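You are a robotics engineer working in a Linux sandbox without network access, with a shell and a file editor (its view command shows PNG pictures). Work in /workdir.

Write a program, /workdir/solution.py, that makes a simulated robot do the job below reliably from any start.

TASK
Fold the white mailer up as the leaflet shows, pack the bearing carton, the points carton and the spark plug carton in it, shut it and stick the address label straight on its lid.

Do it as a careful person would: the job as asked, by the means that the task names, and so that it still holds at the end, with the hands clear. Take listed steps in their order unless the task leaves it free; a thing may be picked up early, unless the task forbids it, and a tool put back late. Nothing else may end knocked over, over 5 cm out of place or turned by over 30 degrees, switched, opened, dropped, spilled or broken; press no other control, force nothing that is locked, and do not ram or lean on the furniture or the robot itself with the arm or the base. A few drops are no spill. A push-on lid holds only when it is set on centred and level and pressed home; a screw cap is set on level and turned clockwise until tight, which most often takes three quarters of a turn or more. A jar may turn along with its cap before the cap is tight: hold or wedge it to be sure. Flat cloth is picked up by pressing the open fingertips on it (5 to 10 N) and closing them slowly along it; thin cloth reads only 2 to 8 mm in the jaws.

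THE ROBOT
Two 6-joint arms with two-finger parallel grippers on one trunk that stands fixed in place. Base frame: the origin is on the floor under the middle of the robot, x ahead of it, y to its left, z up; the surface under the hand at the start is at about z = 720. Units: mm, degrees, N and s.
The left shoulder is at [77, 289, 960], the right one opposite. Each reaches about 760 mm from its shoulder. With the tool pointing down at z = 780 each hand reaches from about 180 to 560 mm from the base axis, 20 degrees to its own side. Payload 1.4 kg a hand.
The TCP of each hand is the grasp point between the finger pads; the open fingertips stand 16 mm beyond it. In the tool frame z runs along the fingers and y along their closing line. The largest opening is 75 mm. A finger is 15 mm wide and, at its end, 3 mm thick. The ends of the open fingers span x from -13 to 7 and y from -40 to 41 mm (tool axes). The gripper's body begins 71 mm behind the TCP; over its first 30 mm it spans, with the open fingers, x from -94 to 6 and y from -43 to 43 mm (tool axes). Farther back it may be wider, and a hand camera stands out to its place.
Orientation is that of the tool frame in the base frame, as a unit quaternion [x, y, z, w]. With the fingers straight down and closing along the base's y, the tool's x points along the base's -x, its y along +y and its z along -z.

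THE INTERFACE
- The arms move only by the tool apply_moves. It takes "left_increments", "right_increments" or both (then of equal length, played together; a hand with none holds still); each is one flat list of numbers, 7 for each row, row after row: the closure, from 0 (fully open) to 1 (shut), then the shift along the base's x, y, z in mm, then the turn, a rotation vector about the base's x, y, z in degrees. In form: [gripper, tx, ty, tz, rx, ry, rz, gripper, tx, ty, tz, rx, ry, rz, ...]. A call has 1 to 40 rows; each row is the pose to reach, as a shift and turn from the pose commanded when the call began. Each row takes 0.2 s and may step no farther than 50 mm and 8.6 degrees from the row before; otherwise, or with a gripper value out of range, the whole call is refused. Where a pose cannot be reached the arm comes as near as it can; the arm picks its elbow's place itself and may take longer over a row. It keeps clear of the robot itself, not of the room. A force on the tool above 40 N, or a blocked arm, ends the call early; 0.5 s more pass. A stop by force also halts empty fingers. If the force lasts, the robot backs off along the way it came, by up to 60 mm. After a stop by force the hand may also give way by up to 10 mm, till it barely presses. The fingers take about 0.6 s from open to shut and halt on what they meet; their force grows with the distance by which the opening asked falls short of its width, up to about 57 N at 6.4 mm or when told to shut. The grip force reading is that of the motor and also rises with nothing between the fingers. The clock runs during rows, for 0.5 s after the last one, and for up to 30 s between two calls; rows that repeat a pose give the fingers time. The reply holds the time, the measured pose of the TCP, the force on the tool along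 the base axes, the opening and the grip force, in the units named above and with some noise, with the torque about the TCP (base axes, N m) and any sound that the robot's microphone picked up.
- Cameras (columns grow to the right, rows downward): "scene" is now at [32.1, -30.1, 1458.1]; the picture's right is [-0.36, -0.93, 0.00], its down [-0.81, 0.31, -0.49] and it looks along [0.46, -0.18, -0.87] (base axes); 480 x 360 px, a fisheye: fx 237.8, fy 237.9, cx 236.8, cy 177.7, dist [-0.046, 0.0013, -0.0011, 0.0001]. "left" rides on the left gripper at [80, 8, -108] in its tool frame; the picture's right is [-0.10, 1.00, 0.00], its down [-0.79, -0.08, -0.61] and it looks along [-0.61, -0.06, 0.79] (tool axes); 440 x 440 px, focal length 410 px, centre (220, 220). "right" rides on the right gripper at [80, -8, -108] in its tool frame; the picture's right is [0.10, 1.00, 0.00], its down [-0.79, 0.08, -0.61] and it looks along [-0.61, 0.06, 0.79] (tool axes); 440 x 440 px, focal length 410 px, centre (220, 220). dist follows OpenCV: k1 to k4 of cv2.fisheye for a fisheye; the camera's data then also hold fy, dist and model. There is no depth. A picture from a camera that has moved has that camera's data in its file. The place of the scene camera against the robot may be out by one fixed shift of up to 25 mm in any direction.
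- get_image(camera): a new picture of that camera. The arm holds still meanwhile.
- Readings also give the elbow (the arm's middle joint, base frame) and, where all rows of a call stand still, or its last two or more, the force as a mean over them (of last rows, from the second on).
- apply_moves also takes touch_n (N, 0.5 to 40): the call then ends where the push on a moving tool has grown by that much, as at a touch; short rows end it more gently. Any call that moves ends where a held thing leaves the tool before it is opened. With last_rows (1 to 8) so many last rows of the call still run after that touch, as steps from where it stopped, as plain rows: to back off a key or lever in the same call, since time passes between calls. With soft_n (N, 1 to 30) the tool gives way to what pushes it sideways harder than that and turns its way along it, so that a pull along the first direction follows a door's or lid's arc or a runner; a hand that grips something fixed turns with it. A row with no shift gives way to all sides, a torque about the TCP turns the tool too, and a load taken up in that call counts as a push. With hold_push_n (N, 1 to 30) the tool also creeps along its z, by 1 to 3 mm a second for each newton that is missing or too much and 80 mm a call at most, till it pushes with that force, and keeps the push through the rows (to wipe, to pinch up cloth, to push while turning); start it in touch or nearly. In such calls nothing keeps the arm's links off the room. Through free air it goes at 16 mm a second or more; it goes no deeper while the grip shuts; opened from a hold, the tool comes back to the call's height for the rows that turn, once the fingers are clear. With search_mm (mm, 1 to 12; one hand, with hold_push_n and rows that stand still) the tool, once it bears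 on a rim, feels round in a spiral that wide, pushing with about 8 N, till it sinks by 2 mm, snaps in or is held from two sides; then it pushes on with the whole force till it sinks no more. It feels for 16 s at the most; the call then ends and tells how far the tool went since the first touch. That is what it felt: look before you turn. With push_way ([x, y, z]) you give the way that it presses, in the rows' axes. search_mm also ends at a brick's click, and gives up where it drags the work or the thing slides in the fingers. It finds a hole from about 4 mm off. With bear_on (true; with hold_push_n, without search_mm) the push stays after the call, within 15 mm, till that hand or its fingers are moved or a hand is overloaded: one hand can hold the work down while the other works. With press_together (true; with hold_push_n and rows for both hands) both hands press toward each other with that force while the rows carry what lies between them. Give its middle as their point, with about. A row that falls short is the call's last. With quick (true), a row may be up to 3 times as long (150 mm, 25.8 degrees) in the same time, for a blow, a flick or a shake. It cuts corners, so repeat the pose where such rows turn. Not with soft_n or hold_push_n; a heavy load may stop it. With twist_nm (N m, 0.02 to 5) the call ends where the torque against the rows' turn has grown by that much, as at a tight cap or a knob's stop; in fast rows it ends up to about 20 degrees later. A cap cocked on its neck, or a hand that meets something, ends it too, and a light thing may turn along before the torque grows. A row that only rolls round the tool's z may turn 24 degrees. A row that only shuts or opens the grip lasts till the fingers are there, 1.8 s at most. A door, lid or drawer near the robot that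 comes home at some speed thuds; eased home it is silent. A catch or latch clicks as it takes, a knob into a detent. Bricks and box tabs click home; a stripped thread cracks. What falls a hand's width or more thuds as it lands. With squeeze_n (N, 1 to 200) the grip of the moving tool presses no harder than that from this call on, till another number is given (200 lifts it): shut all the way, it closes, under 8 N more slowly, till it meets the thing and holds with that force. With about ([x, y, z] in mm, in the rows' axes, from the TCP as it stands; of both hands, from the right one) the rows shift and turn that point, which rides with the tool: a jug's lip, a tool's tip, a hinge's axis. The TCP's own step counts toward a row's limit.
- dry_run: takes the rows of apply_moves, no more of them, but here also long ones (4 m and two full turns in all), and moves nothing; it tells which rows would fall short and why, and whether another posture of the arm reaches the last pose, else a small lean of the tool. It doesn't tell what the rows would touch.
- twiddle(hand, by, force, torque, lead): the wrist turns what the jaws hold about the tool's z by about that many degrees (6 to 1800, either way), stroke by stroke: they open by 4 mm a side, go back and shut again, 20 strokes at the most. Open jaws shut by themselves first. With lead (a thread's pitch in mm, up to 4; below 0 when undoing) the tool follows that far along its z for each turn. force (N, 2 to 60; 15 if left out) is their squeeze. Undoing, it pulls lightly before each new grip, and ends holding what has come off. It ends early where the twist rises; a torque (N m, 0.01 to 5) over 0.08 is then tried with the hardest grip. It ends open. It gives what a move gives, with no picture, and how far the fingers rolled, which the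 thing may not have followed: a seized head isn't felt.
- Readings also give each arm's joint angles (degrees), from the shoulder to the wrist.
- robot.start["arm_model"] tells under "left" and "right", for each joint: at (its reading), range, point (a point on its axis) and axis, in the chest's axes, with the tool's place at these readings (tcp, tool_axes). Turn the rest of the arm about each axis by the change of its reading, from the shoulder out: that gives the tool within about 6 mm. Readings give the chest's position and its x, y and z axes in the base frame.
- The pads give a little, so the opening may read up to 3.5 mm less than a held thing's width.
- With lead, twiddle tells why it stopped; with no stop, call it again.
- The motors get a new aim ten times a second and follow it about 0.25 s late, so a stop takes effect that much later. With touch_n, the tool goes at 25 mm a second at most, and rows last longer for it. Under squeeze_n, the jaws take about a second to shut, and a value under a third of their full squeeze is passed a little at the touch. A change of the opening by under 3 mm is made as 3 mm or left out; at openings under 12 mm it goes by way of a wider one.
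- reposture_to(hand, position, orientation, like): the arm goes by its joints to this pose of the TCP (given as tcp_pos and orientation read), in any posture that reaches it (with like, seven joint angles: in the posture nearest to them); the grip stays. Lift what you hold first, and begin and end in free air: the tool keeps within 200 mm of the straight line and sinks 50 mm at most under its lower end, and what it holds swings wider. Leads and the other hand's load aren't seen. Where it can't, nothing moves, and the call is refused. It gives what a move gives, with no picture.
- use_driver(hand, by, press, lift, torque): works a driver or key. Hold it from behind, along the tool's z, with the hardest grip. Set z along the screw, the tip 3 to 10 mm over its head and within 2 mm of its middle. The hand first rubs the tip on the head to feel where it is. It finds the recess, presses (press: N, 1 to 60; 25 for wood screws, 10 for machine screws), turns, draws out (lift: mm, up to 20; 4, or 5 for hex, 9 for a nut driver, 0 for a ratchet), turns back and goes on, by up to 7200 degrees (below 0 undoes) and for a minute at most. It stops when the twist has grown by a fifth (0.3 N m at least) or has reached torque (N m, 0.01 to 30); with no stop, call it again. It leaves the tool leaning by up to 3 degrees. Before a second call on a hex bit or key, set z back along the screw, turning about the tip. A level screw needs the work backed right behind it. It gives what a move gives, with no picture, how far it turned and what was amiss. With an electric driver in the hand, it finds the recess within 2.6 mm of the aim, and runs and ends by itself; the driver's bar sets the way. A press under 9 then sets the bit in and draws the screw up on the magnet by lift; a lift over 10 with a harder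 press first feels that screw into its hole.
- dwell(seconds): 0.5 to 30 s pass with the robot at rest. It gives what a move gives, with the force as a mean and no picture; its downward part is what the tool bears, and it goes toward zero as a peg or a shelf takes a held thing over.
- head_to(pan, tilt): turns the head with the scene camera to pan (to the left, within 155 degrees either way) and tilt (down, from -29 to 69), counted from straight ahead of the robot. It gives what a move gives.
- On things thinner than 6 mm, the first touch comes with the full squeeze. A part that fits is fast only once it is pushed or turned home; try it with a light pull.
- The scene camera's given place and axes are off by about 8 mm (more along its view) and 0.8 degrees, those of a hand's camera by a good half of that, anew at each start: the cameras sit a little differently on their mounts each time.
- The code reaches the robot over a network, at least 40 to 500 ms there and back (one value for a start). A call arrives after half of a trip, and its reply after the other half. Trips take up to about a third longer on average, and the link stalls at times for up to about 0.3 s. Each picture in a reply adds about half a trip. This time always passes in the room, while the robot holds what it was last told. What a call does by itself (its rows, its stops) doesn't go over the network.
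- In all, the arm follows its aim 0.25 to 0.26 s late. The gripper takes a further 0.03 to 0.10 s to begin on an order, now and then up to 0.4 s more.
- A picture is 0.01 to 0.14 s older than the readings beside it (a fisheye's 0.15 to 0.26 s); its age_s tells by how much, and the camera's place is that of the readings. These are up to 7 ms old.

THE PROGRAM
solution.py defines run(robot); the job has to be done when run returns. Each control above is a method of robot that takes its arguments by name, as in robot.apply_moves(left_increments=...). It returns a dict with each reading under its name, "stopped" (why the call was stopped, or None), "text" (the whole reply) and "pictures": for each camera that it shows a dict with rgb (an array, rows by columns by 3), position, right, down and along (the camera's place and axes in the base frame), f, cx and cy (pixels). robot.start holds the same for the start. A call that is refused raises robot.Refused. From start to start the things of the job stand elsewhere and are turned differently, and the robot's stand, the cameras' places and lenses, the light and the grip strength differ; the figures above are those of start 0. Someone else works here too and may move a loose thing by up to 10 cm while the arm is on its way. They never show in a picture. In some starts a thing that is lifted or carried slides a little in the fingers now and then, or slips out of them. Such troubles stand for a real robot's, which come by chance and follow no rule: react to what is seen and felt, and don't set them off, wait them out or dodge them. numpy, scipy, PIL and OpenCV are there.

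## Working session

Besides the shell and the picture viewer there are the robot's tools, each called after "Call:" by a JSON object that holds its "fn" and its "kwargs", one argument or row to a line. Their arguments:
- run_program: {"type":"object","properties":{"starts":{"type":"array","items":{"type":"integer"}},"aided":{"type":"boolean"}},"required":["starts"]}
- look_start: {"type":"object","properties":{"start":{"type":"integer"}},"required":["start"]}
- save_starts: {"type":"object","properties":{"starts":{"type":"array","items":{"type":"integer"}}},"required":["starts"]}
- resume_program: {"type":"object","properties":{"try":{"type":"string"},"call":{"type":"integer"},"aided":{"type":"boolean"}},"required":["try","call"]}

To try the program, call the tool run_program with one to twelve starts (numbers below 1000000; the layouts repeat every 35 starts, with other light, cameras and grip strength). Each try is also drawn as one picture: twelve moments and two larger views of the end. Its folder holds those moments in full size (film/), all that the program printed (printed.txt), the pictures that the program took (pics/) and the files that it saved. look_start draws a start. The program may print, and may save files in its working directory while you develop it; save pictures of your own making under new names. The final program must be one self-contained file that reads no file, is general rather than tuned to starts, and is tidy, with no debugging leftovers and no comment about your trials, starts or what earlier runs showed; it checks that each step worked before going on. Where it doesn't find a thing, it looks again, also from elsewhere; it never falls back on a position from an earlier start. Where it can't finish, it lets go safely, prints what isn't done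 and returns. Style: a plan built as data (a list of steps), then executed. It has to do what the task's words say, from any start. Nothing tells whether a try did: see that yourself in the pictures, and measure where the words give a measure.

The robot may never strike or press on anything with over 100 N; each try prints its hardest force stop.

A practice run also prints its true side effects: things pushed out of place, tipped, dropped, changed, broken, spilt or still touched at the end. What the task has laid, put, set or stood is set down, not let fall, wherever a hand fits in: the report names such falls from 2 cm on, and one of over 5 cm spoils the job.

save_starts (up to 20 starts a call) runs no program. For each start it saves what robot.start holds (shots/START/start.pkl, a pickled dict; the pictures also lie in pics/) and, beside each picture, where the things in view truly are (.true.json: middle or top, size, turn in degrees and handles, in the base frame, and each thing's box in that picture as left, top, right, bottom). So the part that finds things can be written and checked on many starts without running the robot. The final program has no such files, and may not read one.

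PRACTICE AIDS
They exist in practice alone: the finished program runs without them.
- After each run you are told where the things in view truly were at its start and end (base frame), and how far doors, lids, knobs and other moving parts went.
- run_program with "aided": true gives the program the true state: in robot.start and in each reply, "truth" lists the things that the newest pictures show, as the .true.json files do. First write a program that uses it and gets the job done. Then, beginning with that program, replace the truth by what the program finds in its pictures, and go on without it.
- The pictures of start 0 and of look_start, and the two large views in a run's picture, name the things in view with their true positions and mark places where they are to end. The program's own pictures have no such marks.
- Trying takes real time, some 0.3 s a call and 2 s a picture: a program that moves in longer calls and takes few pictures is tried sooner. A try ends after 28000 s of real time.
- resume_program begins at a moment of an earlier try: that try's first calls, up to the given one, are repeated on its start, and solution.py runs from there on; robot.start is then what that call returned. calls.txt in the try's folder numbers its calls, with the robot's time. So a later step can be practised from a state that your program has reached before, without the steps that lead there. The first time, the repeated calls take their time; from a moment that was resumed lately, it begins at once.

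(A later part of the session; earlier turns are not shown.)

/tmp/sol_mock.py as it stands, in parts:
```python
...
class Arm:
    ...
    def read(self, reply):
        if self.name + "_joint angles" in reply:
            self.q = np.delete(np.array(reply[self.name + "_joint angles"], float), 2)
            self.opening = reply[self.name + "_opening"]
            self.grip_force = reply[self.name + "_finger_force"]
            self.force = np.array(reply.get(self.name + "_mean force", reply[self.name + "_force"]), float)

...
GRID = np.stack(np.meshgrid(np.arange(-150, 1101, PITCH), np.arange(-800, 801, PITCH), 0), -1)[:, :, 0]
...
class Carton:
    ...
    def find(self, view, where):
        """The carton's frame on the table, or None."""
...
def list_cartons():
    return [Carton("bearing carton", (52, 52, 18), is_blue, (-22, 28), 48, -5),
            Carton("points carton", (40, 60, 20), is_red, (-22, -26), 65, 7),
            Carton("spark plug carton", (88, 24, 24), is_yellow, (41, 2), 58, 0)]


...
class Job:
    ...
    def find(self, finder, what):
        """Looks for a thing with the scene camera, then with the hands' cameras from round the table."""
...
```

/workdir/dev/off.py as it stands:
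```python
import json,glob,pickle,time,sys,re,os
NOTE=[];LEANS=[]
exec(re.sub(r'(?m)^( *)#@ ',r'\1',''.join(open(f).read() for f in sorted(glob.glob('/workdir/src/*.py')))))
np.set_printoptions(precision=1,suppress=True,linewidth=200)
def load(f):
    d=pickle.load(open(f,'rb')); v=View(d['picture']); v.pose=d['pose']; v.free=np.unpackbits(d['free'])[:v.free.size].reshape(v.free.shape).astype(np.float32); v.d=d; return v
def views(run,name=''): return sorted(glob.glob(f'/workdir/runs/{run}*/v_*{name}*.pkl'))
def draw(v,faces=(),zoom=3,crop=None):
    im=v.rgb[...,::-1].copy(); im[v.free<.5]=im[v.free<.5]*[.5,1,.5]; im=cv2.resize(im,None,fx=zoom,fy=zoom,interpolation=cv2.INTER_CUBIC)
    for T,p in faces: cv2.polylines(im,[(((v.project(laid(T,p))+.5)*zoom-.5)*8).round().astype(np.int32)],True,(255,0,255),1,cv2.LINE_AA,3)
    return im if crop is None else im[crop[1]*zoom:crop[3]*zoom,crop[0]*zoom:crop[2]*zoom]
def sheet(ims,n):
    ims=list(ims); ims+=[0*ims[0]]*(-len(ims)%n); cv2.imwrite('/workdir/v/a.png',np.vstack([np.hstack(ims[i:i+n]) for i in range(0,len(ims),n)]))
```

```bash
cd /workdir && head -60 runs/073_start20/printed.txt; ls runs/073_start20; cat /tmp/mock_all.txt
```

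```text
== 0 find the things t=0
   cal left 9 [0.6 2.4 2.5 2.  3.5 1.4 2.6 2.6 1.6 1.1 1. ]
   cal right 9 [0.6 2.4 2.5 2.  3.5 1.4 2.6 2.6 1.6 1.1 3.2 1.4 2.7 1.7 2.2 1.4 2.1 3.  4.1 1.  0.7]
    bearing carton [580. 343.] 98 [-4.6  6.7 -8. ]
    points carton [ 257. -212.] 78 [-1.5  2.1  3.4]
    spark plug carton [340. 413.] 16 [-3.4  5.3 -1.7]
    address label [ 473. -230.] 17 [-3.   4.4 -0.7]
CHECKPOINT s0 call 77
== 1 lay the mailer ready t=0
[79] at [462.  22.] -1.6 share 1.00 err [-3.5  3.6  0.4]
   aside bearing carton [579.9 342.6 720. ] 98 -> [460. 500.] 20 left 10 52
   close look bearing carton [-1.1 -5.6  3. ] 8.9 (np.float32(0.6373737), np.float64(0.7398373983739838))
[120] at [462.  22.] -1.6 share 0.98 err [-3.5  3.5  0.4]
   aside spark plug carton [339.9 413.5 720. ] 16 -> [480. 500.] 20 left 12 24
   close look spark plug carton [-3.1 -5.6 11.1] 1.8 (np.float32(0.50996006), np.float64(0.5703703703703704))
[163] at [463.  22.] -1.6 share 0.99 err [-3.4  3.6  0.4]
[181] dragged l [ 44.  294.1   4.8] F[-5.  -2.4  8.2] w0 g44 
[182] dragged r [-39.5   8.8   3.2] F[ 0.6 -4.2  8.1] w0 g41 
[187] at [445.  95.] -23.7 share 1.00 err [-4.   3.7  0.3]
[203] dragged l [-53.8 256.9   5.4] F[-2.4 -4.6  8.3] w0 g44 
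[204] dragged r [  6.6 -26.6   4.3] F[ 1.6 -2.6  8.3] w0 g42 
[209] at [437. 143.] -36.6 share 1.00 err [-3.6  3.3  0.4]
[226] dragged l [-96.9 253.4   4.9] F[-1.8 -4.7  8.6] w0 g44 
[227] dragged r [ 13.3 -25.    3.8] F[2.1 1.3 7.7] w0 g42 
[232] at [417. 216.] -59.4 share 1.00 err [-3.3  3.5  0.6]
[246] dragged l [-136.4  118.6    4.8] F[ 1.3 -6.  10.4] w0 g44 
[247] dragged r [110.9  -7.6   5.7] F[3.3 1.1 8.4] w0 g42 
[252] at [416. 229.] -63.8 share 1.00 err [-3.8  3.4  0.2]
[266] dragged l [-133.7  104.     5.2] F[ 1.7 -5.  10.9] w0 g44 
[267] dragged r [125.4  -1.2   4.9] F[ 4.6 -3.7  7. ] w0 g42 
[272] at [417. 233.] -64.4 share 0.99 err [-4.2  2.8  0.6]
[286] dragged l [-132.9   99.7    4.7] F[ 1.2 -6.  11. ] w0 g44 
[287] dragged r [124.5   8.2   5.3] F[ 1.8  4.1 10.1] w0 g42 
[292] at [417. 233.] -64.4 share 0.99 err [-4.3  3.6  0.6]
[306] dragged l [-132.2   99.8    5.1] F[ 1.8 -6.4 10.9] w0 g44 
[307] dragged r [127.7  -1.8   5.7] F[ 3.4 -0.5  7.7] w0 g42 
[312] at [417. 233.] -64.4 share 0.99 err [-4.   3.2  0.6]
[326] dragged l [-131.9   99.8    4.6] F[ 1.5 -5.5 10.4] w0 g44 
[327] dragged r [125.9   3.9   5.6] F[ 2.   2.5 11. ] w0 g42 
[332] at [417. 233.] -64.4 share 0.99 err [-4.   3.2  0.6]
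[346] dragged l [-131.7   98.5    4.4] F[ 1.4 -6.1 10.8] w0 g44 
[347] dragged r [127.4   2.2   5.2] F[ 2.5  2.3 10.4] w0 g42 
[352] at [417. 233.] -64.4 share 0.99 err [-4.1  3.1  0.6]
[366] dragged l [-130.7  100.     5. ] F[ 1.3 -5.9 11.5] w0 g45 
[367] dragged r [127.2   0.6   5.4] F[2.4 1.5 9. ] w0 g42 
[372] at [417. 233.] -64.4 share 1.00 err [-4.   3.2  0.6]
[386] dragged l [-132.2   98.5    4.3] F[ 1.3 -6.5 11.5] w0 g43 
[387] dragged r [128.1  -0.5   5.7] F[ 4.3 -2.5  7.8] w0 g41 
[392] at [417. 233.] -64.5 share 1.00 err [-4.1  3.1  0.5]
[406] dragged l [-131.9   98.6    5. ] F[ 1.5 -5.9 10.3] w0 g44 
[407] dragged r [126.4   2.7   4.7] F[ 2.4  2.5 10.7] w0 g42 
[412] at [417. 233.] -64.6 share 1.00 err [-4.2  2.9  0.4]
Trouble as I tried to lay the mailer ready: the mailer doesn't get to its place.
   lean ('right', np.float64(6.8444098134702065))
GAVE UP lay the mailer ready
[416] failed l [-271.5   32.3  190.8] F[ 0.2  0.2 -0.5] w0 r [ 398.  -290.4  189.2] F[0.3 1.8 0.4] w0 | bW=0 fW=0 LbE=0 LfE=0 LinW=0 Llidwing=0 LoutW=0 LWtop=0 lid=0 | [421, 230, 722] yaw -65 tilt 0
calls.txt
ck_s0.pkl
film
film.png
log.txt
map_77.png
moves.txt
pics
printed.txt
s_414_failed_scene.png
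s_415_failed_left.png
s_416_failed_right.png
solution.py
v_0005_scene.pkl
v_0008_left.pkl
v_0011_left.pkl
v_0014_left.pkl
v_0017_left.pkl
v_0020_left.pkl
v_0023_left.pkl
v_0026_left.pkl
v_0029_left.pkl
v_0032_left.pkl
v_0035_scene.pkl
v_0038_right.pkl
v_0041_right.pkl
v_0044_right.pkl
v_0047_right.pkl
v_0050_right.pkl
v_0053_right.pkl
v_0056_right.pkl
v_0059_right.pkl
v_0062_right.pkl
v_0066_scene.pkl
v_0069_scene.pkl
v_0071_scene.pkl
v_0073_scene.pkl
v_0075_scene.pkl
v_0077_scene.pkl
v_0079_scene.pkl
v_0081_scene.pkl
v_0083_scene.pkl
v_0090_left.pkl
v_0120_scene.pkl
v_0122_scene.pkl
v_0124_scene.pkl
v_0130_left.pkl
v_0163_scene.pkl
v_0165_scene.pkl
v_0187_scene.pkl
v_0189_scene.pkl
v_0209_scene.pkl
v_0211_scene.pkl
v_0232_scene.pkl
v_0234_scene.pkl
v_0252_scene.pkl
v_0254_scene.pkl
v_0272_scene.pkl
v_0274_scene.pkl
v_0292_scene.pkl
v_0294_scene.pkl
v_0312_scene.pkl
v_0314_scene.pkl
v_0332_scene.pkl
v_0334_scene.pkl
v_0352_scene.pkl
v_0354_scene.pkl
v_0372_scene.pkl
v_0374_scene.pkl
v_0392_scene.pkl
v_0394_scene.pkl
v_0412_scene.pkl
#### layout 0 [20, 10, 10, 0]
   aside bearing carton [496. 320. 720.] 100 -> [480. 360.] 0 left 10 52
   close look bearing carton [0. 0. 0.] 0.0 0
   aside spark plug carton [368. 302. 720.] -171 -> [360. 360.] 20 left 12 24
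   close look spark plug carton [0. 0. 0.] 0.0 0
    drag [452. -97.] 41
    drag [431. -88.] -2
    drag [413. -45.] -46
    drag [418.  20.] -90
7.0 [-96.2  80.4] 4.9 [-58.5  71.4] 4.7 [-58.9  64.7] 4.6 [-59.3  57.9] 4.4 [-59.5  51.1] 4.3 [-61.6  44.6] 4.2 [-65.   38.2] 4.2 [-70.8  32. ] 4.2 [-80.2  25.8]     shove right [395.  10.] -90
7.0 [-96.1  80.3] 4.9 [-58.4  71.3] 4.7 [-58.8  64.5] 4.5 [-59.3  57.6] 4.4 [-59.5  50.8] 4.2 [-61.7  44.2] 4.2 [-65.3  37.8] 4.1 [-71.3  31.5] 4.1 [-80.9  25.3]     shove right [440.   0.] -90
   close look bearing carton [0. 0. 0.] 0.0 0
   close look points carton [0. 0. 0.] 0.0 0
   close look spark plug carton [0. 0. 0.] 0.0 0
   label 30 5 [ 0.  0. -6.] 0.0 1
   7 s
#### layout 1 [45, 45, 145, 25]
   aside bearing carton [477. 356. 720.] 154 -> [440. 400.] 20 left 10 52
   close look bearing carton [0. 0. 0.] 0.0 0
   aside spark plug carton [336. 278. 720.] -42 -> [360. 460.] 40 left 12 24
   close look spark plug carton [0. 0. 0.] 0.0 0
    drag [437.  67.] 142
    drag [394.  80.] -174
    drag [355.  59.] -131
    drag [418.  45.] -87
7.0 [-96.2  80.4] 4.9 [-58.5  71.3] 4.7 [-58.9  64.6] 4.5 [-59.4  57.7] 4.4 [-59.5  50.9] 4.3 [-61.7  44.3] 4.2 [-65.3  37.8] 4.1 [-71.4  31.5] 4.0 [-81.1  25.2]     shove left [395. 145.] -86
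7.0 [-96.1  80.3] 4.9 [-58.2  71.7] 4.9 [-58.6  65.3] 4.8 [-59.   58.8] 4.7 [-59.2  52.4] 4.6 [-60.8  46.2] 4.7 [-63.3  40.3] 4.7 [-68.2  34.5] 4.8 [-75.7  28.9]     shove left [440.  25.] -90
   close look bearing carton [0. 0. 0.] 0.0 0
   close look points carton [0. 0. 0.] 0.0 0
   close look spark plug carton [0. 0. 0.] 0.0 0
   label 30 -15 [ 0.  0. -6.] 0.0 1
   8 s
#### layout 2 [20, 10, 55, 0]
    drag [460.  24.] -124
    drag [418.  20.] -90
   aside spark plug carton [374. 336. 720.] 151 -> [400. 360.] 20 left 12 24
   close look spark plug carton [0. 0. 0.] 0.0 0
7.0 [-96.2  80.4] 4.9 [-58.5  71.4] 4.7 [-58.9  64.7] 4.6 [-59.3  57.9] 4.4 [-59.5  51.1] 4.3 [-61.6  44.6] 4.2 [-65.   38.2] 4.2 [-70.8  32. ] 4.2 [-80.2  25.8]     shove right [395.  55.] -89
7.0 [-96.1  80.2] 4.9 [-58.4  71.4] 4.7 [-58.8  64.7] 4.6 [-59.3  57.9] 4.4 [-59.4  51.2] 4.3 [-61.5  44.7] 4.3 [-64.8  38.4] 4.2 [-70.4  32.2] 4.2 [-79.5  26.2]     shove right [440.   0.] -90
   close look bearing carton [0. 0. 0.] 0.0 0
   close look points carton [0. 0. 0.] 0.0 0
   close look spark plug carton [0. 0. 0.] 0.0 0
   label 30 -15 [ 0.  0. -6.] 0.0 1
   8 s
#### layout 3 [20, 10, 10, 0]
   aside bearing carton [473. 319. 720.] 12 -> [440. 360.] 0 left 10 52
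   close look bearing carton [0. 0. 0.] 0.0 0
   aside points carton [ 383. -293.  720.] 100 -> [ 420. -340.] 0 right 11 40
   close look points carton [0. 0. 0.] 0.0 0
    drag [436. -12.] -48
    drag [418.  20.] -90
7.0 [-96.2  80.4] 4.9 [-58.5  71.4] 4.7 [-58.9  64.7] 4.6 [-59.3  57.9] 4.4 [-59.5  51.1] 4.3 [-61.6  44.6] 4.2 [-65.   38.2] 4.2 [-70.8  32. ] 4.2 [-80.2  25.8]     shove right [395.  10.] -90
7.0 [-96.1  80.3] 4.9 [-58.4  71.3] 4.7 [-58.8  64.5] 4.5 [-59.3  57.6] 4.4 [-59.5  50.8] 4.2 [-61.7  44.2] 4.2 [-65.3  37.8] 4.1 [-71.3  31.5] 4.1 [-80.9  25.3]     shove right [440.   0.] -90
   close look bearing carton [0. 0. 0.] 0.0 0
   close look points carton [0. 0. 0.] 0.0 0
solution.py:982: RuntimeWarning: overflow encountered in multiply
  distances = PITCH * cv2.distanceTransform((~cells).astype(np.uint8), cv2.DIST_L2, 5)
   aside spark plug carton [315. 345. 720.] -152 -> [420. 320.] 0 left 12 24
   close look spark plug carton [0. 0. 0.] 0.0 0
   close look spark plug carton [0. 0. 0.] 0.0 0
   label 30 -15 [ 0.  0. -6.] 0.0 1
   8 s
#### layout 4 [20, 10, 90, 0]
   aside points carton [ 580. -206.  720.] -3 -> [ 340. -340.] -20 right 9 60
   close look points carton [0. 0. 0.] 0.0 0
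    drag [452. -36.] -15
    drag [425. -16.] -53
    drag [418.  20.] -90
7.0 [-96.2  80.4] 4.9 [-58.5  71.4] 4.7 [-58.9  64.7] 4.6 [-59.3  57.9] 4.4 [-59.5  51.1] 4.3 [-61.6  44.6] 4.2 [-65.   38.2] 4.2 [-70.8  32. ] 4.2 [-80.2  25.8]     shove right [395.  90.] -88
7.0 [-96.1  80.2] 4.9 [-58.3  71.5] 4.8 [-58.7  64.9] 4.6 [-59.2  58.2] 4.5 [-59.3  51.6] 4.4 [-61.2  45.2] 4.4 [-64.3  39. ] 4.4 [-69.4  33. ] 4.4 [-78.1  27. ]     shove right [440.   0.] -90
   close look bearing carton [0. 0. 0.] 0.0 0
   close look points carton [0. 0. 0.] 0.0 0
   close look spark plug carton [0. 0. 0.] 0.0 0
   label 30 -15 [ 0.  0. -6.] 0.0 1
   7 s
#### layout 5 [20, 10, 10, 0]
   aside bearing carton [378. 324. 720.] 14 -> [420. 360.] 0 left 10 52
   close look bearing carton [0. 0. 0.] 0.0 0
   aside spark plug carton [312. 194. 720.] 108 -> [380. 440.] 20 left 12 24
   close look spark plug carton [0. 0. 0.] 0.0 0
    drag [415.  -9.] -116
    drag [418.  20.] -90
7.0 [-96.2  80.4] 4.9 [-58.5  71.4] 4.7 [-58.9  64.7] 4.6 [-59.3  57.9] 4.4 [-59.5  51.1] 4.3 [-61.6  44.6] 4.2 [-65.   38.2] 4.2 [-70.8  32. ] 4.2 [-80.2  25.8]     shove right [395.  10.] -90
7.0 [-96.1  80.3] 4.9 [-58.4  71.3] 4.7 [-58.8  64.5] 4.5 [-59.3  57.6] 4.4 [-59.5  50.8] 4.2 [-61.7  44.2] 4.2 [-65.3  37.8] 4.1 [-71.3  31.5] 4.1 [-80.9  25.3]     shove right [440.   0.] -90
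   close look bearing carton [0. 0. 0.] 0.0 0
   close look points carton [0. 0. 0.] 0.0 0
   close look spark plug carton [0. 0. 0.] 0.0 0
   label 30 5 [ 0.  0. -6.] 0.0 1
   7 s
#### layout 6 [20, 65, 160, 40]
   aside bearing carton [482. 288. 720.] 159 -> [500. 420.] 0 left 10 52
   close look bearing carton [0. 0. 0.] 0.0 0
   aside points carton [ 425. -264.  720.] -99 -> [ 420. -320.] 0 right 11 40
   close look points carton [0. 0. 0.] 0.0 0
    drag [418.  20.] -90
    shove right [415.  65.] -86
7.0 [-96.2  80.4] 4.9 [-58.5  71.3] 4.7 [-58.9  64.5] 4.5 [-59.4  57.5] 4.3 [-59.5  50.7] 4.2 [-61.8  44.1] 4.1 [-65.6  37.5] 4.0 [-71.8  31.2] 4.0 [-81.7  24.8]     shove left [395. 160.] -86
7.0 [-96.1  80.3] 5.0 [-58.2  71.8] 4.9 [-58.6  65.4] 4.8 [-59.  59.] 4.7 [-59.2  52.7] 4.7 [-60.7  46.6] 4.7 [-62.9  40.7] 4.8 [-67.7  35. ] 4.9 [-74.9  29.5]     shove left [440.  40.] -90
   close look bearing carton [0. 0. 0.] 0.0 0
   close look points carton [0. 0. 0.] 0.0 0
   close look spark plug carton [0. 0. 0.] 0.0 0
   label 30 5 [ 0.  0. -6.] 0.0 1
   7 s
#### layout 7 [20, 10, 110, 0]
   aside bearing carton [418. 266. 720.] -37 -> [400. 360.] 0 left 10 52
   close look bearing carton [0. 0. 0.] 0.0 0
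    drag [418.  20.] -90
7.0 [-96.2  80.4] 4.9 [-58.5  71.4] 4.7 [-58.9  64.7] 4.6 [-59.3  57.9] 4.4 [-59.5  51.1] 4.3 [-61.6  44.6] 4.2 [-65.   38.2] 4.2 [-70.8  32. ] 4.2 [-80.2  25.8]     shove left [395. 110.] -87
7.0 [-96.1  80.3] 4.9 [-58.3  71.6] 4.8 [-58.7  65. ] 4.7 [-59.1  58.4] 4.6 [-59.3  51.9] 4.5 [-61.1  45.5] 4.5 [-64.   39.4] 4.5 [-69.   33.5] 4.5 [-77.3  27.6]     shove left [440.   0.] -90
   close look bearing carton [0. 0. 0.] 0.0 0
   close look points carton [0. 0. 0.] 0.0 0
   close look spark plug carton [0. 0. 0.] 0.0 0
   label 30 5 [ 0.  0. -6.] 0.0 1
   6 s
#### layout 8 [20, 10, 40, 0]
   aside bearing carton [396. 324. 720.] -97 -> [420. 360.] 0 left 10 52
   close look bearing carton [0. 0. 0.] 0.0 0
   aside spark plug carton [384. 237. 720.] -154 -> [540. 340.] 0 left 11 24
   close look spark plug carton [0. 0. 0.] 0.0 0
    drag [418.  20.] -90
7.0 [-96.2  80.4] 4.9 [-58.5  71.4] 4.7 [-58.9  64.7] 4.6 [-59.3  57.9] 4.4 [-59.5  51.1] 4.3 [-61.6  44.6] 4.2 [-65.   38.2] 4.2 [-70.8  32. ] 4.2 [-80.2  25.8]     shove right [395.  40.] -89
7.0 [-96.1  80.2] 4.9 [-58.4  71.4] 4.7 [-58.8  64.6] 4.6 [-59.3  57.8] 4.4 [-59.4  51.1] 4.3 [-61.5  44.5] 4.2 [-65.   38.2] 4.2 [-70.7  32. ] 4.2 [-80.   25.8]     shove right [440.   0.] -90
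   close look bearing carton [0. 0. 0.] 0.0 0
   close look points carton [0. 0. 0.] 0.0 0
   close look spark plug carton [0. 0. 0.] 0.0 0
   label 30 -15 [ 0.  0. -6.] 0.0 1
    do2085/stick_lab2024/peel_labe2008:  lean right 12
    do2085/stick_lab2024/peel_labe2015:  lean right 15
   9 s
#### layout 9 [20, 10, 100, 0]
   aside bearing carton [385. 300. 720.] -161 -> [420. 360.] 0 left 10 52
   close look bearing carton [0. 0. 0.] 0.0 0
    drag [418.  20.] -90
7.0 [-96.2  80.4] 4.9 [-58.5  71.4] 4.7 [-58.9  64.7] 4.6 [-59.3  57.9] 4.4 [-59.5  51.1] 4.3 [-61.6  44.6] 4.2 [-65.   38.2] 4.2 [-70.8  32. ] 4.2 [-80.2  25.8]     shove right [395. 100.] -87
7.0 [-96.1  80.3] 4.9 [-58.3  71.5] 4.8 [-58.7  65. ] 4.7 [-59.2  58.3] 4.5 [-59.3  51.7] 4.5 [-61.2  45.4] 4.4 [-64.2  39.2] 4.4 [-69.2  33.2] 4.5 [-77.7  27.3]     shove right [440.   0.] -90
   close look bearing carton [0. 0. 0.] 0.0 0
   close look points carton [0. 0. 0.] 0.0 0
   close look spark plug carton [0. 0. 0.] 0.0 0
   label 30 5 [ 0.  0. -6.] 0.0 1
   6 s
#### layout 10 [20, 10, 35, 0]
   aside bearing carton [230. 126. 720.] 79 -> [400. 400.] 20 left 10 52
   close look bearing carton [0. 0. 0.] 0.0 0
   aside points carton [ 468. -229.  720.] -148 -> [ 540. -320.] 0 right 11 40
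   close look points carton [0. 0. 0.] 0.0 0
   aside spark plug carton [269. 331. 720.] -75 -> [540. 360.] 0 left 11 24
   close look spark plug carton [0. 0. 0.] 0.0 0
    drag [418.  20.] -90
7.0 [-96.2  80.4] 4.9 [-58.5  71.4] 4.7 [-58.9  64.7] 4.6 [-59.3  57.9] 4.4 [-59.5  51.1] 4.3 [-61.6  44.6] 4.2 [-65.   38.2] 4.2 [-70.8  32. ] 4.2 [-80.2  25.8]     shove right [395.  35.] -89
7.0 [-96.1  80.2] 4.9 [-58.4  71.4] 4.7 [-58.8  64.6] 4.6 [-59.3  57.8] 4.4 [-59.4  51. ] 4.3 [-61.6  44.5] 4.2 [-65.1  38.1] 4.2 [-70.8  31.9] 4.1 [-80.2  25.7]     shove right [440.   0.] -90
   close look bearing carton [0. 0. 0.] 0.0 0
   close look points carton [0. 0. 0.] 0.0 0
   close look spark plug carton [0. 0. 0.] 0.0 0
   label 55 -15 [ 0.  0. -6.] 0.0 1
   7 s
#### layout 11 [70, 30, 155, 0]
   aside bearing carton [428. 300. 720.] 72 -> [420. 400.] 20 left 10 52
   close look bearing carton [0. 0. 0.] 0.0 0
    drag [418.  70.] -84
    shove right [415.  30.] -88
7.0 [-96.2  80.4] 4.9 [-58.5  71.3] 4.7 [-58.9  64.6] 4.5 [-59.4  57.7] 4.4 [-59.5  50.9] 4.3 [-61.7  44.4] 4.2 [-65.3  37.9] 4.1 [-71.2  31.6] 4.1 [-80.8  25.4]     shove left [395. 155.] -86
< truncated lines 290-388 >
...carton [0. 0. 0.] 0.0 0
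   aside points carton [ 446. -271.  720.] 20 -> [ 420. -320.] 0 right 11 40
   close look points carton [0. 0. 0.] 0.0 0
    drag [418.  20.] -90
7.0 [-96.2  80.4] 4.9 [-58.5  71.4] 4.7 [-58.9  64.7] 4.6 [-59.3  57.9] 4.4 [-59.5  51.1] 4.3 [-61.6  44.6] 4.2 [-65.   38.2] 4.2 [-70.8  32. ] 4.2 [-80.2  25.8]     shove right [395.  55.] -89
7.0 [-96.1  80.2] 4.9 [-58.4  71.4] 4.7 [-58.8  64.7] 4.6 [-59.3  57.9] 4.4 [-59.4  51.2] 4.3 [-61.5  44.7] 4.3 [-64.8  38.4] 4.2 [-70.4  32.2] 4.2 [-79.5  26.2]     shove right [440.   0.] -90
   close look bearing carton [0. 0. 0.] 0.0 0
   close look points carton [0. 0. 0.] 0.0 0
   close look spark plug carton [0. 0. 0.] 0.0 0
   label 30 5 [ 0.  0. -6.] 0.0 1
   7 s
#### layout 19 [20, 10, 90, 0]
   aside bearing carton [397. 309. 720.] -157 -> [460. 400.] 20 left 10 52
   close look bearing carton [0. 0. 0.] 0.0 0
   aside points carton [ 476. -175.  720.] -46 -> [ 600. -280.] 20 right 10 40
   close look points carton [0. 0. 0.] 0.0 0
    drag [440.  32.] -58
    drag [418.  20.] -90
7.0 [-96.2  80.4] 4.9 [-58.5  71.4] 4.7 [-58.9  64.7] 4.6 [-59.3  57.9] 4.4 [-59.5  51.1] 4.3 [-61.6  44.6] 4.2 [-65.   38.2] 4.2 [-70.8  32. ] 4.2 [-80.2  25.8]     shove right [395.  90.] -88
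7.0 [-96.1  80.2] 4.9 [-58.3  71.5] 4.8 [-58.7  64.9] 4.6 [-59.2  58.2] 4.5 [-59.3  51.6] 4.4 [-61.2  45.2] 4.4 [-64.3  39. ] 4.4 [-69.4  33. ] 4.4 [-78.1  27. ]     shove right [440.   0.] -90
   close look bearing carton [0. 0. 0.] 0.0 0
   close look points carton [0. 0. 0.] 0.0 0
   close look spark plug carton [0. 0. 0.] 0.0 0
   label 45 -5 [ 0.  0. -6.] 0.0 1
   8 s
#### layout 20 [125, 95, 215, 70]
   aside bearing carton [585. 336. 720.] 10 -> [460. 460.] 20 left 10 52
   close look bearing carton [0. 0. 0.] 0.0 0
    drag [458.  60.] -2
    drag [430.  83.] -40
    drag [418. 125.] -78
   aside bearing carton [460. 460. 720.] 20 -> [440. 500.] 20 left 10 52
   close look bearing carton [0. 0. 0.] 0.0 0
   aside spark plug carton [343. 408. 720.] -162 -> [340. 540.] 40 left 12 24
   close look spark plug carton [0. 0. 0.] 0.0 0
    shove left [415.  95.] -83
7.0 [-96.3  80.4] 4.8 [-58.5  71.2] 4.7 [-59.   64.4] 4.5 [-59.4  57.4] 4.3 [-59.6  50.6] 4.2 [-61.9  43.9] 4.1 [-65.8  37.3] 4.0 [-72.2  30.9] 3.9 [-82.3  24.5]     shove left [395. 215.] -84
7.0 [-96.   80.5] 5.0 [-58.1  72. ] 5.0 [-58.4  66. ] 5.0 [-58.8  59.9] 5.0 [-59.   53.9] 5.0 [-60.   48.1] 5.1 [-62.   42.6] 5.3 [-66.   37.3] 5.4 [-71.3  32.2]     shove left [440.  70.] -90
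   close look bearing carton [0. 0. 0.] 0.0 0
   close look points carton [0. 0. 0.] 0.0 0
   close look spark plug carton [0. 0. 0.] 0.0 0
   label 30 15 [ 0.  0. -6.] 0.0 1
   12 s
#### layout 21 [20, 30, 120, 0]
   aside bearing carton [583. 246. 720.] -21 -> [480. 380.] 0 left 10 52
   close look bearing carton [0. 0. 0.] 0.0 0
   aside spark plug carton [401. 323. 720.] 136 -> [360. 380.] 40 left 12 24
   close look spark plug carton [0. 0. 0.] 0.0 0
    drag [418.  20.] -90
7.0 [-96.2  80.4] 4.9 [-58.5  71.4] 4.7 [-58.9  64.7] 4.6 [-59.3  57.9] 4.4 [-59.5  51.1] 4.3 [-61.6  44.6] 4.2 [-65.   38.2] 4.2 [-70.8  32. ] 4.2 [-80.2  25.8]    aside points carton [ 482. -301.  720.] -8 -> [ 420. -340.] 0 right 9 60
   close look points carton [0. 0. 0.] 0.0 0
    shove left [395. 120.] -87
7.0 [-96.1  80.3] 4.9 [-58.3  71.6] 4.8 [-58.7  65.1] 4.7 [-59.1  58.5] 4.6 [-59.3  52. ] 4.5 [-61.   45.7] 4.5 [-63.8  39.7] 4.5 [-68.8  33.7] 4.6 [-76.9  28. ]     shove left [440.   0.] -90
   close look bearing carton [0. 0. 0.] 0.0 0
   close look points carton [0. 0. 0.] 0.0 0
   close look spark plug carton [0. 0. 0.] 0.0 0
   label 30 5 [ 0.  0. -6.] 0.0 1
   8 s
#### layout 22 [130, 95, 225, 70]
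   aside points carton [377. -37. 720.] 162 -> [ 420. -320.] 0 right 11 40
   close look points carton [0. 0. 0.] 0.0 0
   aside spark plug carton [412. 362. 720.] -145 -> [380. 440.] 20 left 12 24
   close look spark plug carton [0. 0. 0.] 0.0 0
    drag [455. 194.] -155
    drag [425. 168.] -116
    drag [418. 130.] -78
    shove left [415.  95.] -83
7.0 [-96.3  80.4] 4.8 [-58.5  71.2] 4.7 [-59.   64.4] 4.5 [-59.4  57.4] 4.3 [-59.6  50.6] 4.2 [-61.9  43.9] 4.1 [-65.8  37.3] 4.0 [-72.2  30.9] 3.9 [-82.3  24.5]     shove left [395. 225.] -84
7.0 [-96.   80.5] 5.0 [-58.1  72.1] 5.0 [-58.4  66.1] 5.0 [-58.8  60.1] 5.0 [-59.   54.1] 5.1 [-59.9  48.5] 5.2 [-61.8  43. ] 5.4 [-65.6  37.8] 5.5 [-70.6  32.7]     shove left [440.  70.] -90
   close look bearing carton [0. 0. 0.] 0.0 0
   close look points carton [0. 0. 0.] 0.0 0
   close look spark plug carton [0. 0. 0.] 0.0 0
   label 30 5 [ 0.  0. -6.] 0.0 1
   12 s
#### layout 23 [45, 10, 135, 0]
   aside bearing carton [459. 245. 720.] 159 -> [320. 380.] 0 left 10 52
   close look bearing carton [0. 0. 0.] 0.0 0
    drag [418.  45.] -87
7.0 [-96.2  80.4] 4.9 [-58.5  71.3] 4.7 [-58.9  64.6] 4.5 [-59.4  57.7] 4.4 [-59.5  50.9] 4.3 [-61.7  44.3] 4.2 [-65.3  37.8] 4.1 [-71.4  31.5] 4.0 [-81.1  25.2]     shove left [395. 135.] -86
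7.0 [-96.1  80.3] 4.9 [-58.3  71.7] 4.8 [-58.6  65.2] 4.7 [-59.1  58.7] 4.6 [-59.2  52.2] 4.6 [-60.9  46. ] 4.6 [-63.5  40. ] 4.6 [-68.4  34.2] 4.7 [-76.2  28.5]     shove left [440.   0.] -90
   close look bearing carton [0. 0. 0.] 0.0 0
   close look points carton [0. 0. 0.] 0.0 0
   close look spark plug carton [0. 0. 0.] 0.0 0
   label 55 -15 [ 0.  0. -6.] 0.0 1
    do2085/stick_lab2024/peel_labe2008:  lean right 12
   10 s
#### layout 24 [45, 30, 140, 0]
   aside bearing carton [308. 253. 720.] -18 -> [400. 380.] 20 left 10 52
   close look bearing carton [0. 0. 0.] 0.0 0
   aside points carton [ 296. -258.  720.] -43 -> [ 360. -300.] 0 right 11 40
   close look points carton [0. 0. 0.] 0.0 0
    drag [454.  99.] -157
    drag [427.  78.] -122
    drag [418.  45.] -87
7.0 [-96.2  80.4] 4.9 [-58.5  71.3] 4.7 [-58.9  64.6] 4.5 [-59.4  57.7] 4.4 [-59.5  50.9] 4.3 [-61.7  44.3] 4.2 [-65.3  37.8] 4.1 [-71.4  31.5] 4.0 [-81.1  25.2]     shove left [395. 140.] -86
7.0 [-96.1  80.3] 4.9 [-58.3  71.7] 4.9 [-58.6  65.3] 4.7 [-59.1  58.7] 4.7 [-59.2  52.3] 4.6 [-60.8  46.1] 4.6 [-63.4  40.2] 4.7 [-68.3  34.4] 4.7 [-75.9  28.7]     shove left [440.   0.] -90
   close look bearing carton [0. 0. 0.] 0.0 0
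   close look points carton [0. 0. 0.] 0.0 0
   close look spark plug carton [0. 0. 0.] 0.0 0
   label 30 5 [ 0.  0. -6.] 0.0 1
   9 s
#### layout 25 [20, 15, 85, 0]
   aside bearing carton [538. 247. 720.] 11 -> [380. 360.] 0 left 10 52
   close look bearing carton [0. 0. 0.] 0.0 0
   aside spark plug carton [505. 343. 720.] -59 -> [500. 360.] 0 left 12 24
   close look spark plug carton [0. 0. 0.] 0.0 0
    drag [418.  20.] -90
7.0 [-96.2  80.4] 4.9 [-58.5  71.4] 4.7 [-58.9  64.7] 4.6 [-59.3  57.9] 4.4 [-59.5  51.1] 4.3 [-61.6  44.6] 4.2 [-65.   38.2] 4.2 [-70.8  32. ] 4.2 [-80.2  25.8]     shove right [395.  85.] -88
7.0 [-96.1  80.2] 4.9 [-58.3  71.5] 4.8 [-58.7  64.9] 4.6 [-59.2  58.1] 4.5 [-59.3  51.5] 4.4 [-61.3  45.1] 4.4 [-64.4  38.9] 4.4 [-69.5  32.9] 4.4 [-78.3  26.9]     shove right [440.   0.] -90
   close look bearing carton [0. 0. 0.] 0.0 0
   close look points carton [0. 0. 0.] 0.0 0
   close look spark plug carton [0. 0. 0.] 0.0 0
   label 30 5 [ 0.  0. -6.] 0.0 1
   8 s
#### layout 26 [25, 10, 110, 0]
   aside bearing carton [580. 225. 720.] 2 -> [440. 360.] 0 left 10 52
   close look bearing carton [0. 0. 0.] 0.0 0
   aside spark plug carton [397. 281. 720.] -27 -> [400. 440.] 20 left 12 24
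   close look spark plug carton [0. 0. 0.] 0.0 0
    drag [418.  25.] -89
7.0 [-96.2  80.4] 4.9 [-58.5  71.4] 4.7 [-58.9  64.7] 4.6 [-59.3  57.8] 4.4 [-59.5  51.1] 4.3 [-61.6  44.5] 4.2 [-65.1  38.1] 4.2 [-70.9  31.9] 4.1 [-80.4  25.6]     shove left [395. 110.] -87
7.0 [-96.1  80.3] 4.9 [-58.3  71.6] 4.8 [-58.7  65. ] 4.7 [-59.1  58.4] 4.6 [-59.3  51.9] 4.5 [-61.1  45.5] 4.5 [-64.   39.4] 4.5 [-69.   33.5] 4.5 [-77.3  27.6]     shove left [440.   0.] -90
   close look bearing carton [0. 0. 0.] 0.0 0
   close look points carton [0. 0. 0.] 0.0 0
   close look spark plug carton [0. 0. 0.] 0.0 0
   label 55 -15 [ 0.  0. -6.] 0.0 1
   7 s
#### layout 27 [20, 10, 105, 0]
    drag [429.  71.] -127
    drag [418.  20.] -90
   aside bearing carton [529. 338. 720.] -27 -> [440. 380.] 20 left 10 52
   close look bearing carton [0. 0. 0.] 0.0 0
7.0 [-96.2  80.4] 4.9 [-58.5  71.4] 4.7 [-58.9  64.7] 4.6 [-59.3  57.9] 4.4 [-59.5  51.1] 4.3 [-61.6  44.6] 4.2 [-65.   38.2] 4.2 [-70.8  32. ] 4.2 [-80.2  25.8]     shove right [395. 105.] -87
7.0 [-96.1  80.3] 4.9 [-58.3  71.5] 4.8 [-58.7  65. ] 4.7 [-59.2  58.3] 4.6 [-59.3  51.8] 4.5 [-61.1  45.4] 4.5 [-64.1  39.3] 4.5 [-69.1  33.3] 4.5 [-77.5  27.5]     shove right [440.   0.] -90
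   close look bearing carton [0. 0. 0.] 0.0 0
   close look points carton [0. 0. 0.] 0.0 0
   grasps [np.float64(-14.2), np.float64(-44.5), np.float64(-48.9), np.float64(-97.8), np.float64(-102.2), np.float64(-102.2), np.float64(-151.7), np.float64(-158.9)]
  FAILED 14 pack the spark plug carton there is no free place for the spark plug carton [('pack', 1478)]
   label 30 5 [ 0.  0. -6.] 0.0 1
   7 s
#### layout 28 [20, 10, 75, 0]
    drag [471.  56.] -168
    drag [434.  46.] -129
    drag [418.  20.] -90
7.0 [-96.2  80.4] 4.9 [-58.5  71.4] 4.7 [-58.9  64.7] 4.6 [-59.3  57.9] 4.4 [-59.5  51.1] 4.3 [-61.6  44.6] 4.2 [-65.   38.2] 4.2 [-70.8  32. ] 4.2 [-80.2  25.8]     shove right [395.  75.] -88
7.0 [-96.1  80.2] 4.9 [-58.3  71.5] 4.8 [-58.7  64.8] 4.6 [-59.2  58.1] 4.5 [-59.4  51.4] 4.4 [-61.3  45. ] 4.3 [-64.6  38.7] 4.3 [-69.8  32.6] 4.3 [-78.7  26.6]     shove right [440.   0.] -90
   close look bearing carton [0. 0. 0.] 0.0 0
   close look points carton [0. 0. 0.] 0.0 0
   close look spark plug carton [0. 0. 0.] 0.0 0
   label 30 5 [ 0.  0. -6.] 0.0 1
   7 s
#### layout 29 [20, 10, 60, 0]
   aside bearing carton [474. 259. 720.] 61 -> [400. 460.] 20 left 10 52
   close look bearing carton [0. 0. 0.] 0.0 0
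    drag [416.   9.] -119
    drag [418.  20.] -90
7.0 [-96.2  80.4] 4.9 [-58.5  71.4] 4.7 [-58.9  64.7] 4.6 [-59.3  57.9] 4.4 [-59.5  51.1] 4.3 [-61.6  44.6] 4.2 [-65.   38.2] 4.2 [-70.8  32. ] 4.2 [-80.2  25.8]     shove right [395.  60.] -88
7.0 [-96.1  80.2] 4.9 [-58.4  71.4] 4.7 [-58.8  64.7] 4.6 [-59.3  57.9] 4.4 [-59.4  51.2] 4.4 [-61.4  44.8] 4.3 [-64.8  38.5] 4.3 [-70.3  32.3] 4.3 [-79.3  26.3]     shove right [440.   0.] -90
   close look bearing carton [0. 0. 0.] 0.0 0
   aside points carton [ 348. -418.  720.] 84 -> [ 360. -300.] 0 right 10 40
   close look points carton [0. 0. 0.] 0.0 0
   close look points carton [0. 0. 0.] 0.0 0
   close look spark plug carton [0. 0. 0.] 0.0 0
   label 30 -15 [ 0.  0. -6.] 0.0 1
   9 s
#### layout 30 [20, 10, 70, 0]
   aside spark plug carton [271. 161. 720.] -115 -> [520. 340.] 0 left 12 24
   close look spark plug carton [0. 0. 0.] 0.0 0
    drag [418.  20.] -90
7.0 [-96.2  80.4] 4.9 [-58.5  71.4] 4.7 [-58.9  64.7] 4.6 [-59.3  57.9] 4.4 [-59.5  51.1] 4.3 [-61.6  44.6] 4.2 [-65.   38.2] 4.2 [-70.8  32. ] 4.2 [-80.2  25.8]     shove right [395.  70.] -88
7.0 [-96.1  80.2] 4.9 [-58.4  71.4] 4.8 [-58.8  64.8] 4.6 [-59.2  58. ] 4.5 [-59.4  51.3] 4.4 [-61.4  44.9] 4.3 [-64.6  38.6] 4.3 [-70.   32.5] 4.3 [-78.9  26.5]     shove right [440.   0.] -90
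   close look bearing carton [0. 0. 0.] 0.0 0
   close look points carton [0. 0. 0.] 0.0 0
   close look spark plug carton [0. 0. 0.] 0.0 0
   label 30 5 [ 0.  0. -6.] 0.0 1
   7 s
#### layout 31 [20, 10, 55, 0]
   aside points carton [ 520. -200.  720.] 0 -> [ 340. -320.] -20 right 11 40
   close look points carton [0. 0. 0.] 0.0 0
   aside spark plug carton [424. 270. 720.] -91 -> [420. 340.] 0 left 12 24
   close look spark plug carton [0. 0. 0.] 0.0 0
    drag [418.  20.] -90
   aside bearing carton [583. 279. 720.] 85 -> [540. 380.] 0 left 10 52
   close look bearing carton [0. 0. 0.] 0.0 0
7.0 [-96.2  80.4] 4.9 [-58.5  71.4] 4.7 [-58.9  64.7] 4.6 [-59.3  57.9] 4.4 [-59.5  51.1] 4.3 [-61.6  44.6] 4.2 [-65.   38.2] 4.2 [-70.8  32. ] 4.2 [-80.2  25.8]     shove right [395.  55.] -89
7.0 [-96.1  80.2] 4.9 [-58.4  71.4] 4.7 [-58.8  64.7] 4.6 [-59.3  57.9] 4.4 [-59.4  51.2] 4.3 [-61.5  44.7] 4.3 [-64.8  38.4] 4.2 [-70.4  32.2] 4.2 [-79.5  26.2]     shove right [440.   0.] -90
   close look bearing carton [0. 0. 0.] 0.0 0
   close look points carton [0. 0. 0.] 0.0 0
   close look spark plug carton [0. 0. 0.] 0.0 0
   label 30 -15 [ 0.  0. -6.] 0.0 1
   7 s
#### layout 32 [25, 10, 170, 40]
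   aside bearing carton [468. 318. 720.] 62 -> [420. 400.] 20 left 10 52
   close look bearing carton [0. 0. 0.] 0.0 0
    drag [418.  25.] -89
7.0 [-96.2  80.4] 4.9 [-58.5  71.4] 4.7 [-58.9  64.7] 4.6 [-59.3  57.8] 4.4 [-59.5  51.1] 4.3 [-61.6  44.5] 4.2 [-65.1  38.1] 4.2 [-70.9  31.9] 4.1 [-80.4  25.6]    aside points carton [ 440. -279.  720.] 73 -> [ 420. -340.] 0 right 11 40
   close look points carton [0. 0. 0.] 0.0 0
    shove left [395. 170.] -85
7.0 [-96.1  80.3] 5.0 [-58.2  71.8] 4.9 [-58.5  65.5] 4.8 [-59.   59.2] 4.8 [-59.1  52.9] 4.8 [-60.5  46.8] 4.8 [-62.7  41. ] 4.9 [-67.5  35.4] 5.0 [-74.3  29.9]     shove left [440.  40.] -90
   close look bearing carton [0. 0. 0.] 0.0 0
   close look points carton [0. 0. 0.] 0.0 0
   close look spark plug carton [0. 0. 0.] 0.0 0
   label 30 5 [ 0.  0. -6.] 0.0 1
   7 s
#### layout 33 [130, 115, 225, 95]
   aside spark plug carton [433. 393. 720.] -76 -> [460. 460.] 20 left 12 24
   close look spark plug carton [0. 0. 0.] 0.0 0
    drag [459.  80.] -1
    drag [430.  95.] -39
    drag [418. 130.] -78
7.0 [-96.3  80.3] 4.8 [-58.6  71.2] 4.7 [-59.   64.3] 4.4 [-59.5  57.2] 4.3 [-59.6  50.3] 4.1 [-62.   43.6] 4.0 [-66.  37.] 3.9 [-72.7  30.5] 3.8 [-83.1  24. ]     shove left [395. 225.] -84
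7.0 [-96.   80.5] 5.0 [-58.1  72.1] 5.0 [-58.4  66.1] 5.0 [-58.8  60.1] 5.0 [-59.   54.1] 5.1 [-59.9  48.5] 5.2 [-61.8  43. ] 5.4 [-65.6  37.8] 5.5 [-70.6  32.7]     shove left [440.  95.] -90
   close look bearing carton [0. 0. 0.] 0.0 0
   aside points carton [ 255. -196.  720.] -16 -> [ 420. -320.] 0 right 11 40
   close look points carton [0. 0. 0.] 0.0 0
   close look points carton [0. 0. 0.] 0.0 0
   close look spark plug carton [0. 0. 0.] 0.0 0
   label 30 5 [ 0.  0. -6.] 0.0 1
   11 s
#### layout 34 [20, 10, 50, 0]
   aside spark plug carton [280. 291. 720.] -53 -> [340. 360.] -40 left 12 24
   close look spark plug carton [0. 0. 0.] 0.0 0
    drag [426. -49.] -46
    drag [418.  20.] -90
7.0 [-96.2  80.4] 4.9 [-58.5  71.4] 4.7 [-58.9  64.7] 4.6 [-59.3  57.9] 4.4 [-59.5  51.1] 4.3 [-61.6  44.6] 4.2 [-65.   38.2] 4.2 [-70.8  32. ] 4.2 [-80.2  25.8]     shove right [395.  50.] -89
7.0 [-96.1  80.2] 4.9 [-58.4  71.4] 4.7 [-58.8  64.7] 4.6 [-59.3  57.9] 4.4 [-59.4  51.1] 4.3 [-61.5  44.6] 4.3 [-64.9  38.3] 4.2 [-70.5  32.1] 4.2 [-79.7  26. ]     shove right [440.   0.] -90
   close look bearing carton [0. 0. 0.] 0.0 0
   close look points carton [0. 0. 0.] 0.0 0
   close look spark plug carton [0. 0. 0.] 0.0 0
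   label 30 5 [ 0.  0. -6.] 0.0 1
   6 s
```

View /workdir/runs/073_start20/film.png

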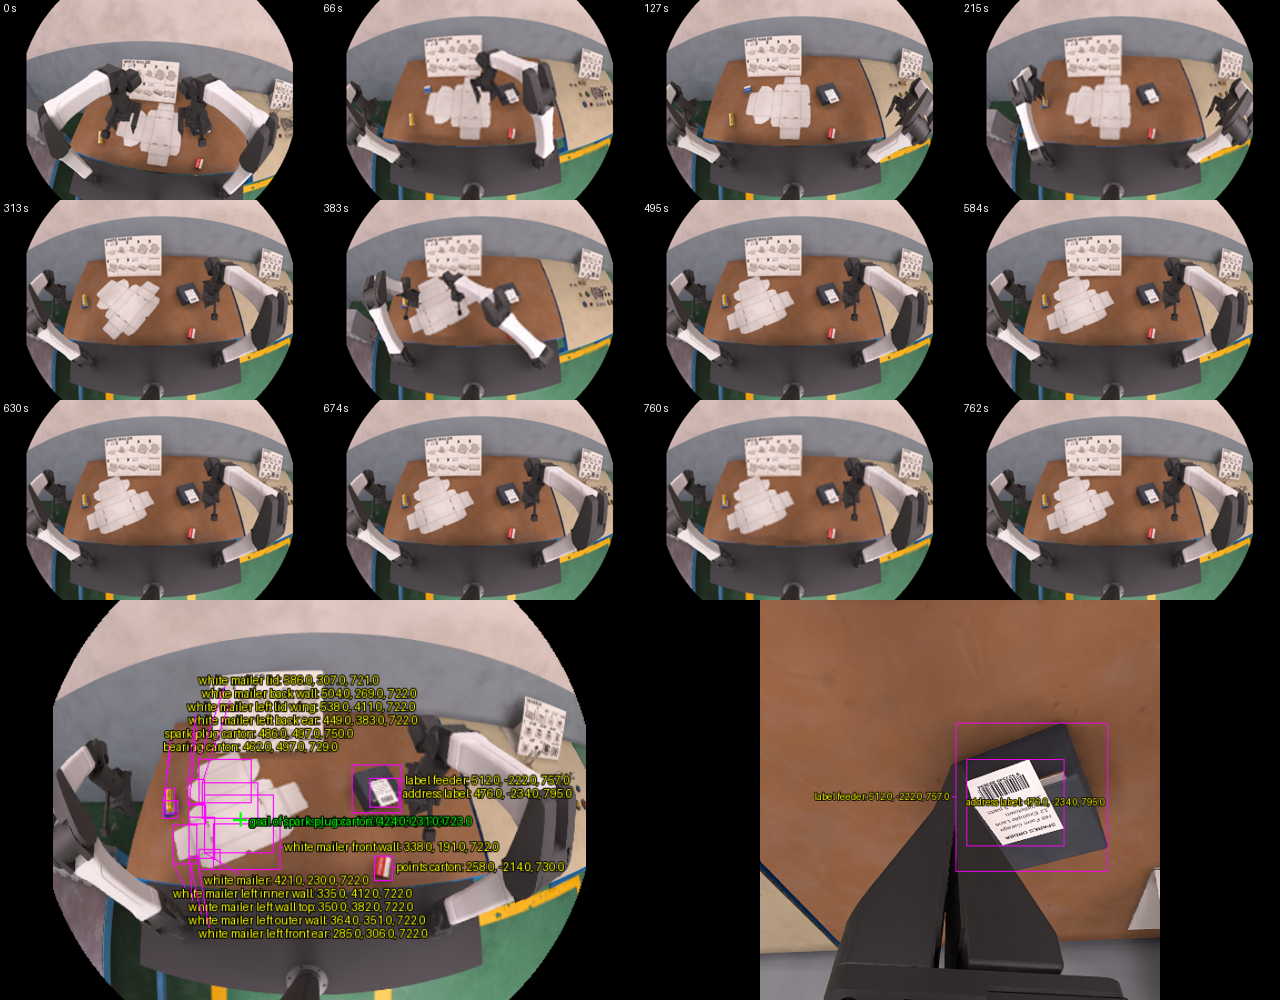

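```bash
cd /workdir && python3 - <<'E'
exec(open('dev/off.py').read())
m=cv2.resize(cv2.imread('runs/073_start20/map_77.png'),None,fx=3,fy=3,interpolation=cv2.INTER_NEAREST)
cv2.imwrite('v/b.png',m)
ims=[]
for n in (90,130):
    v=load(glob.glob('runs/073*/v_%04d_*'%n)[0]); ims.append(cv2.resize(draw(v,zoom=1),(480,480)))
v=load('runs/073_start20/v_0122_scene.pkl'); ims.append(cv2.resize(draw(v,zoom=3,crop=(60,90,220,250)),(480,480)))
for c in list_cartons():
    f=c.find(v,GRID[...,0]>200); print(c.name,f[:2,3] if f is not None else None,c.note)
print({k:t['centre'] for k,t in v.d['truth'].items() if 'carton' in k})
sheet(ims,3)
E
grep -n "FAILED\|lean\|tight\|####" /tmp/mock_all.txt | grep -B1 "FAILED\|lean\|tight" | grep -v "^--"
```

```text
bearing carton [255.6 673.9] (np.float32(0.803473), np.float64(0.41935483870967744))
points carton [ 256.4 -212.3] (np.float32(0.65006685), np.float64(0.88))
spark plug carton [339.3 413.3] (np.float32(0.57102925), np.float64(0.9136690647482014))
{'bearing carton': [462.0, 497.0, 729.0], 'points carton': [258.0, -214.0, 730.0], 'spark plug carton': [343.0, 408.0, 732.0]}
115:#### layout 8 [20, 10, 40, 0]
127:    do2085/stick_lab2024/peel_labe2008:  lean right 12
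128:    do2085/stick_lab2024/peel_labe2015:  lean right 15
156:#### layout 11 [70, 30, 155, 0]
167:   tight swing right 3 7 [ 400. -440.  751.]
334:#### layout 23 [45, 10, 135, 0]
344:    do2085/stick_lab2024/peel_labe2008:  lean right 12
387:#### layout 27 [20, 10, 105, 0]
397:  FAILED 14 pack the spark plug carton there is no free place for the spark plug carton [('pack', 1478)]
```

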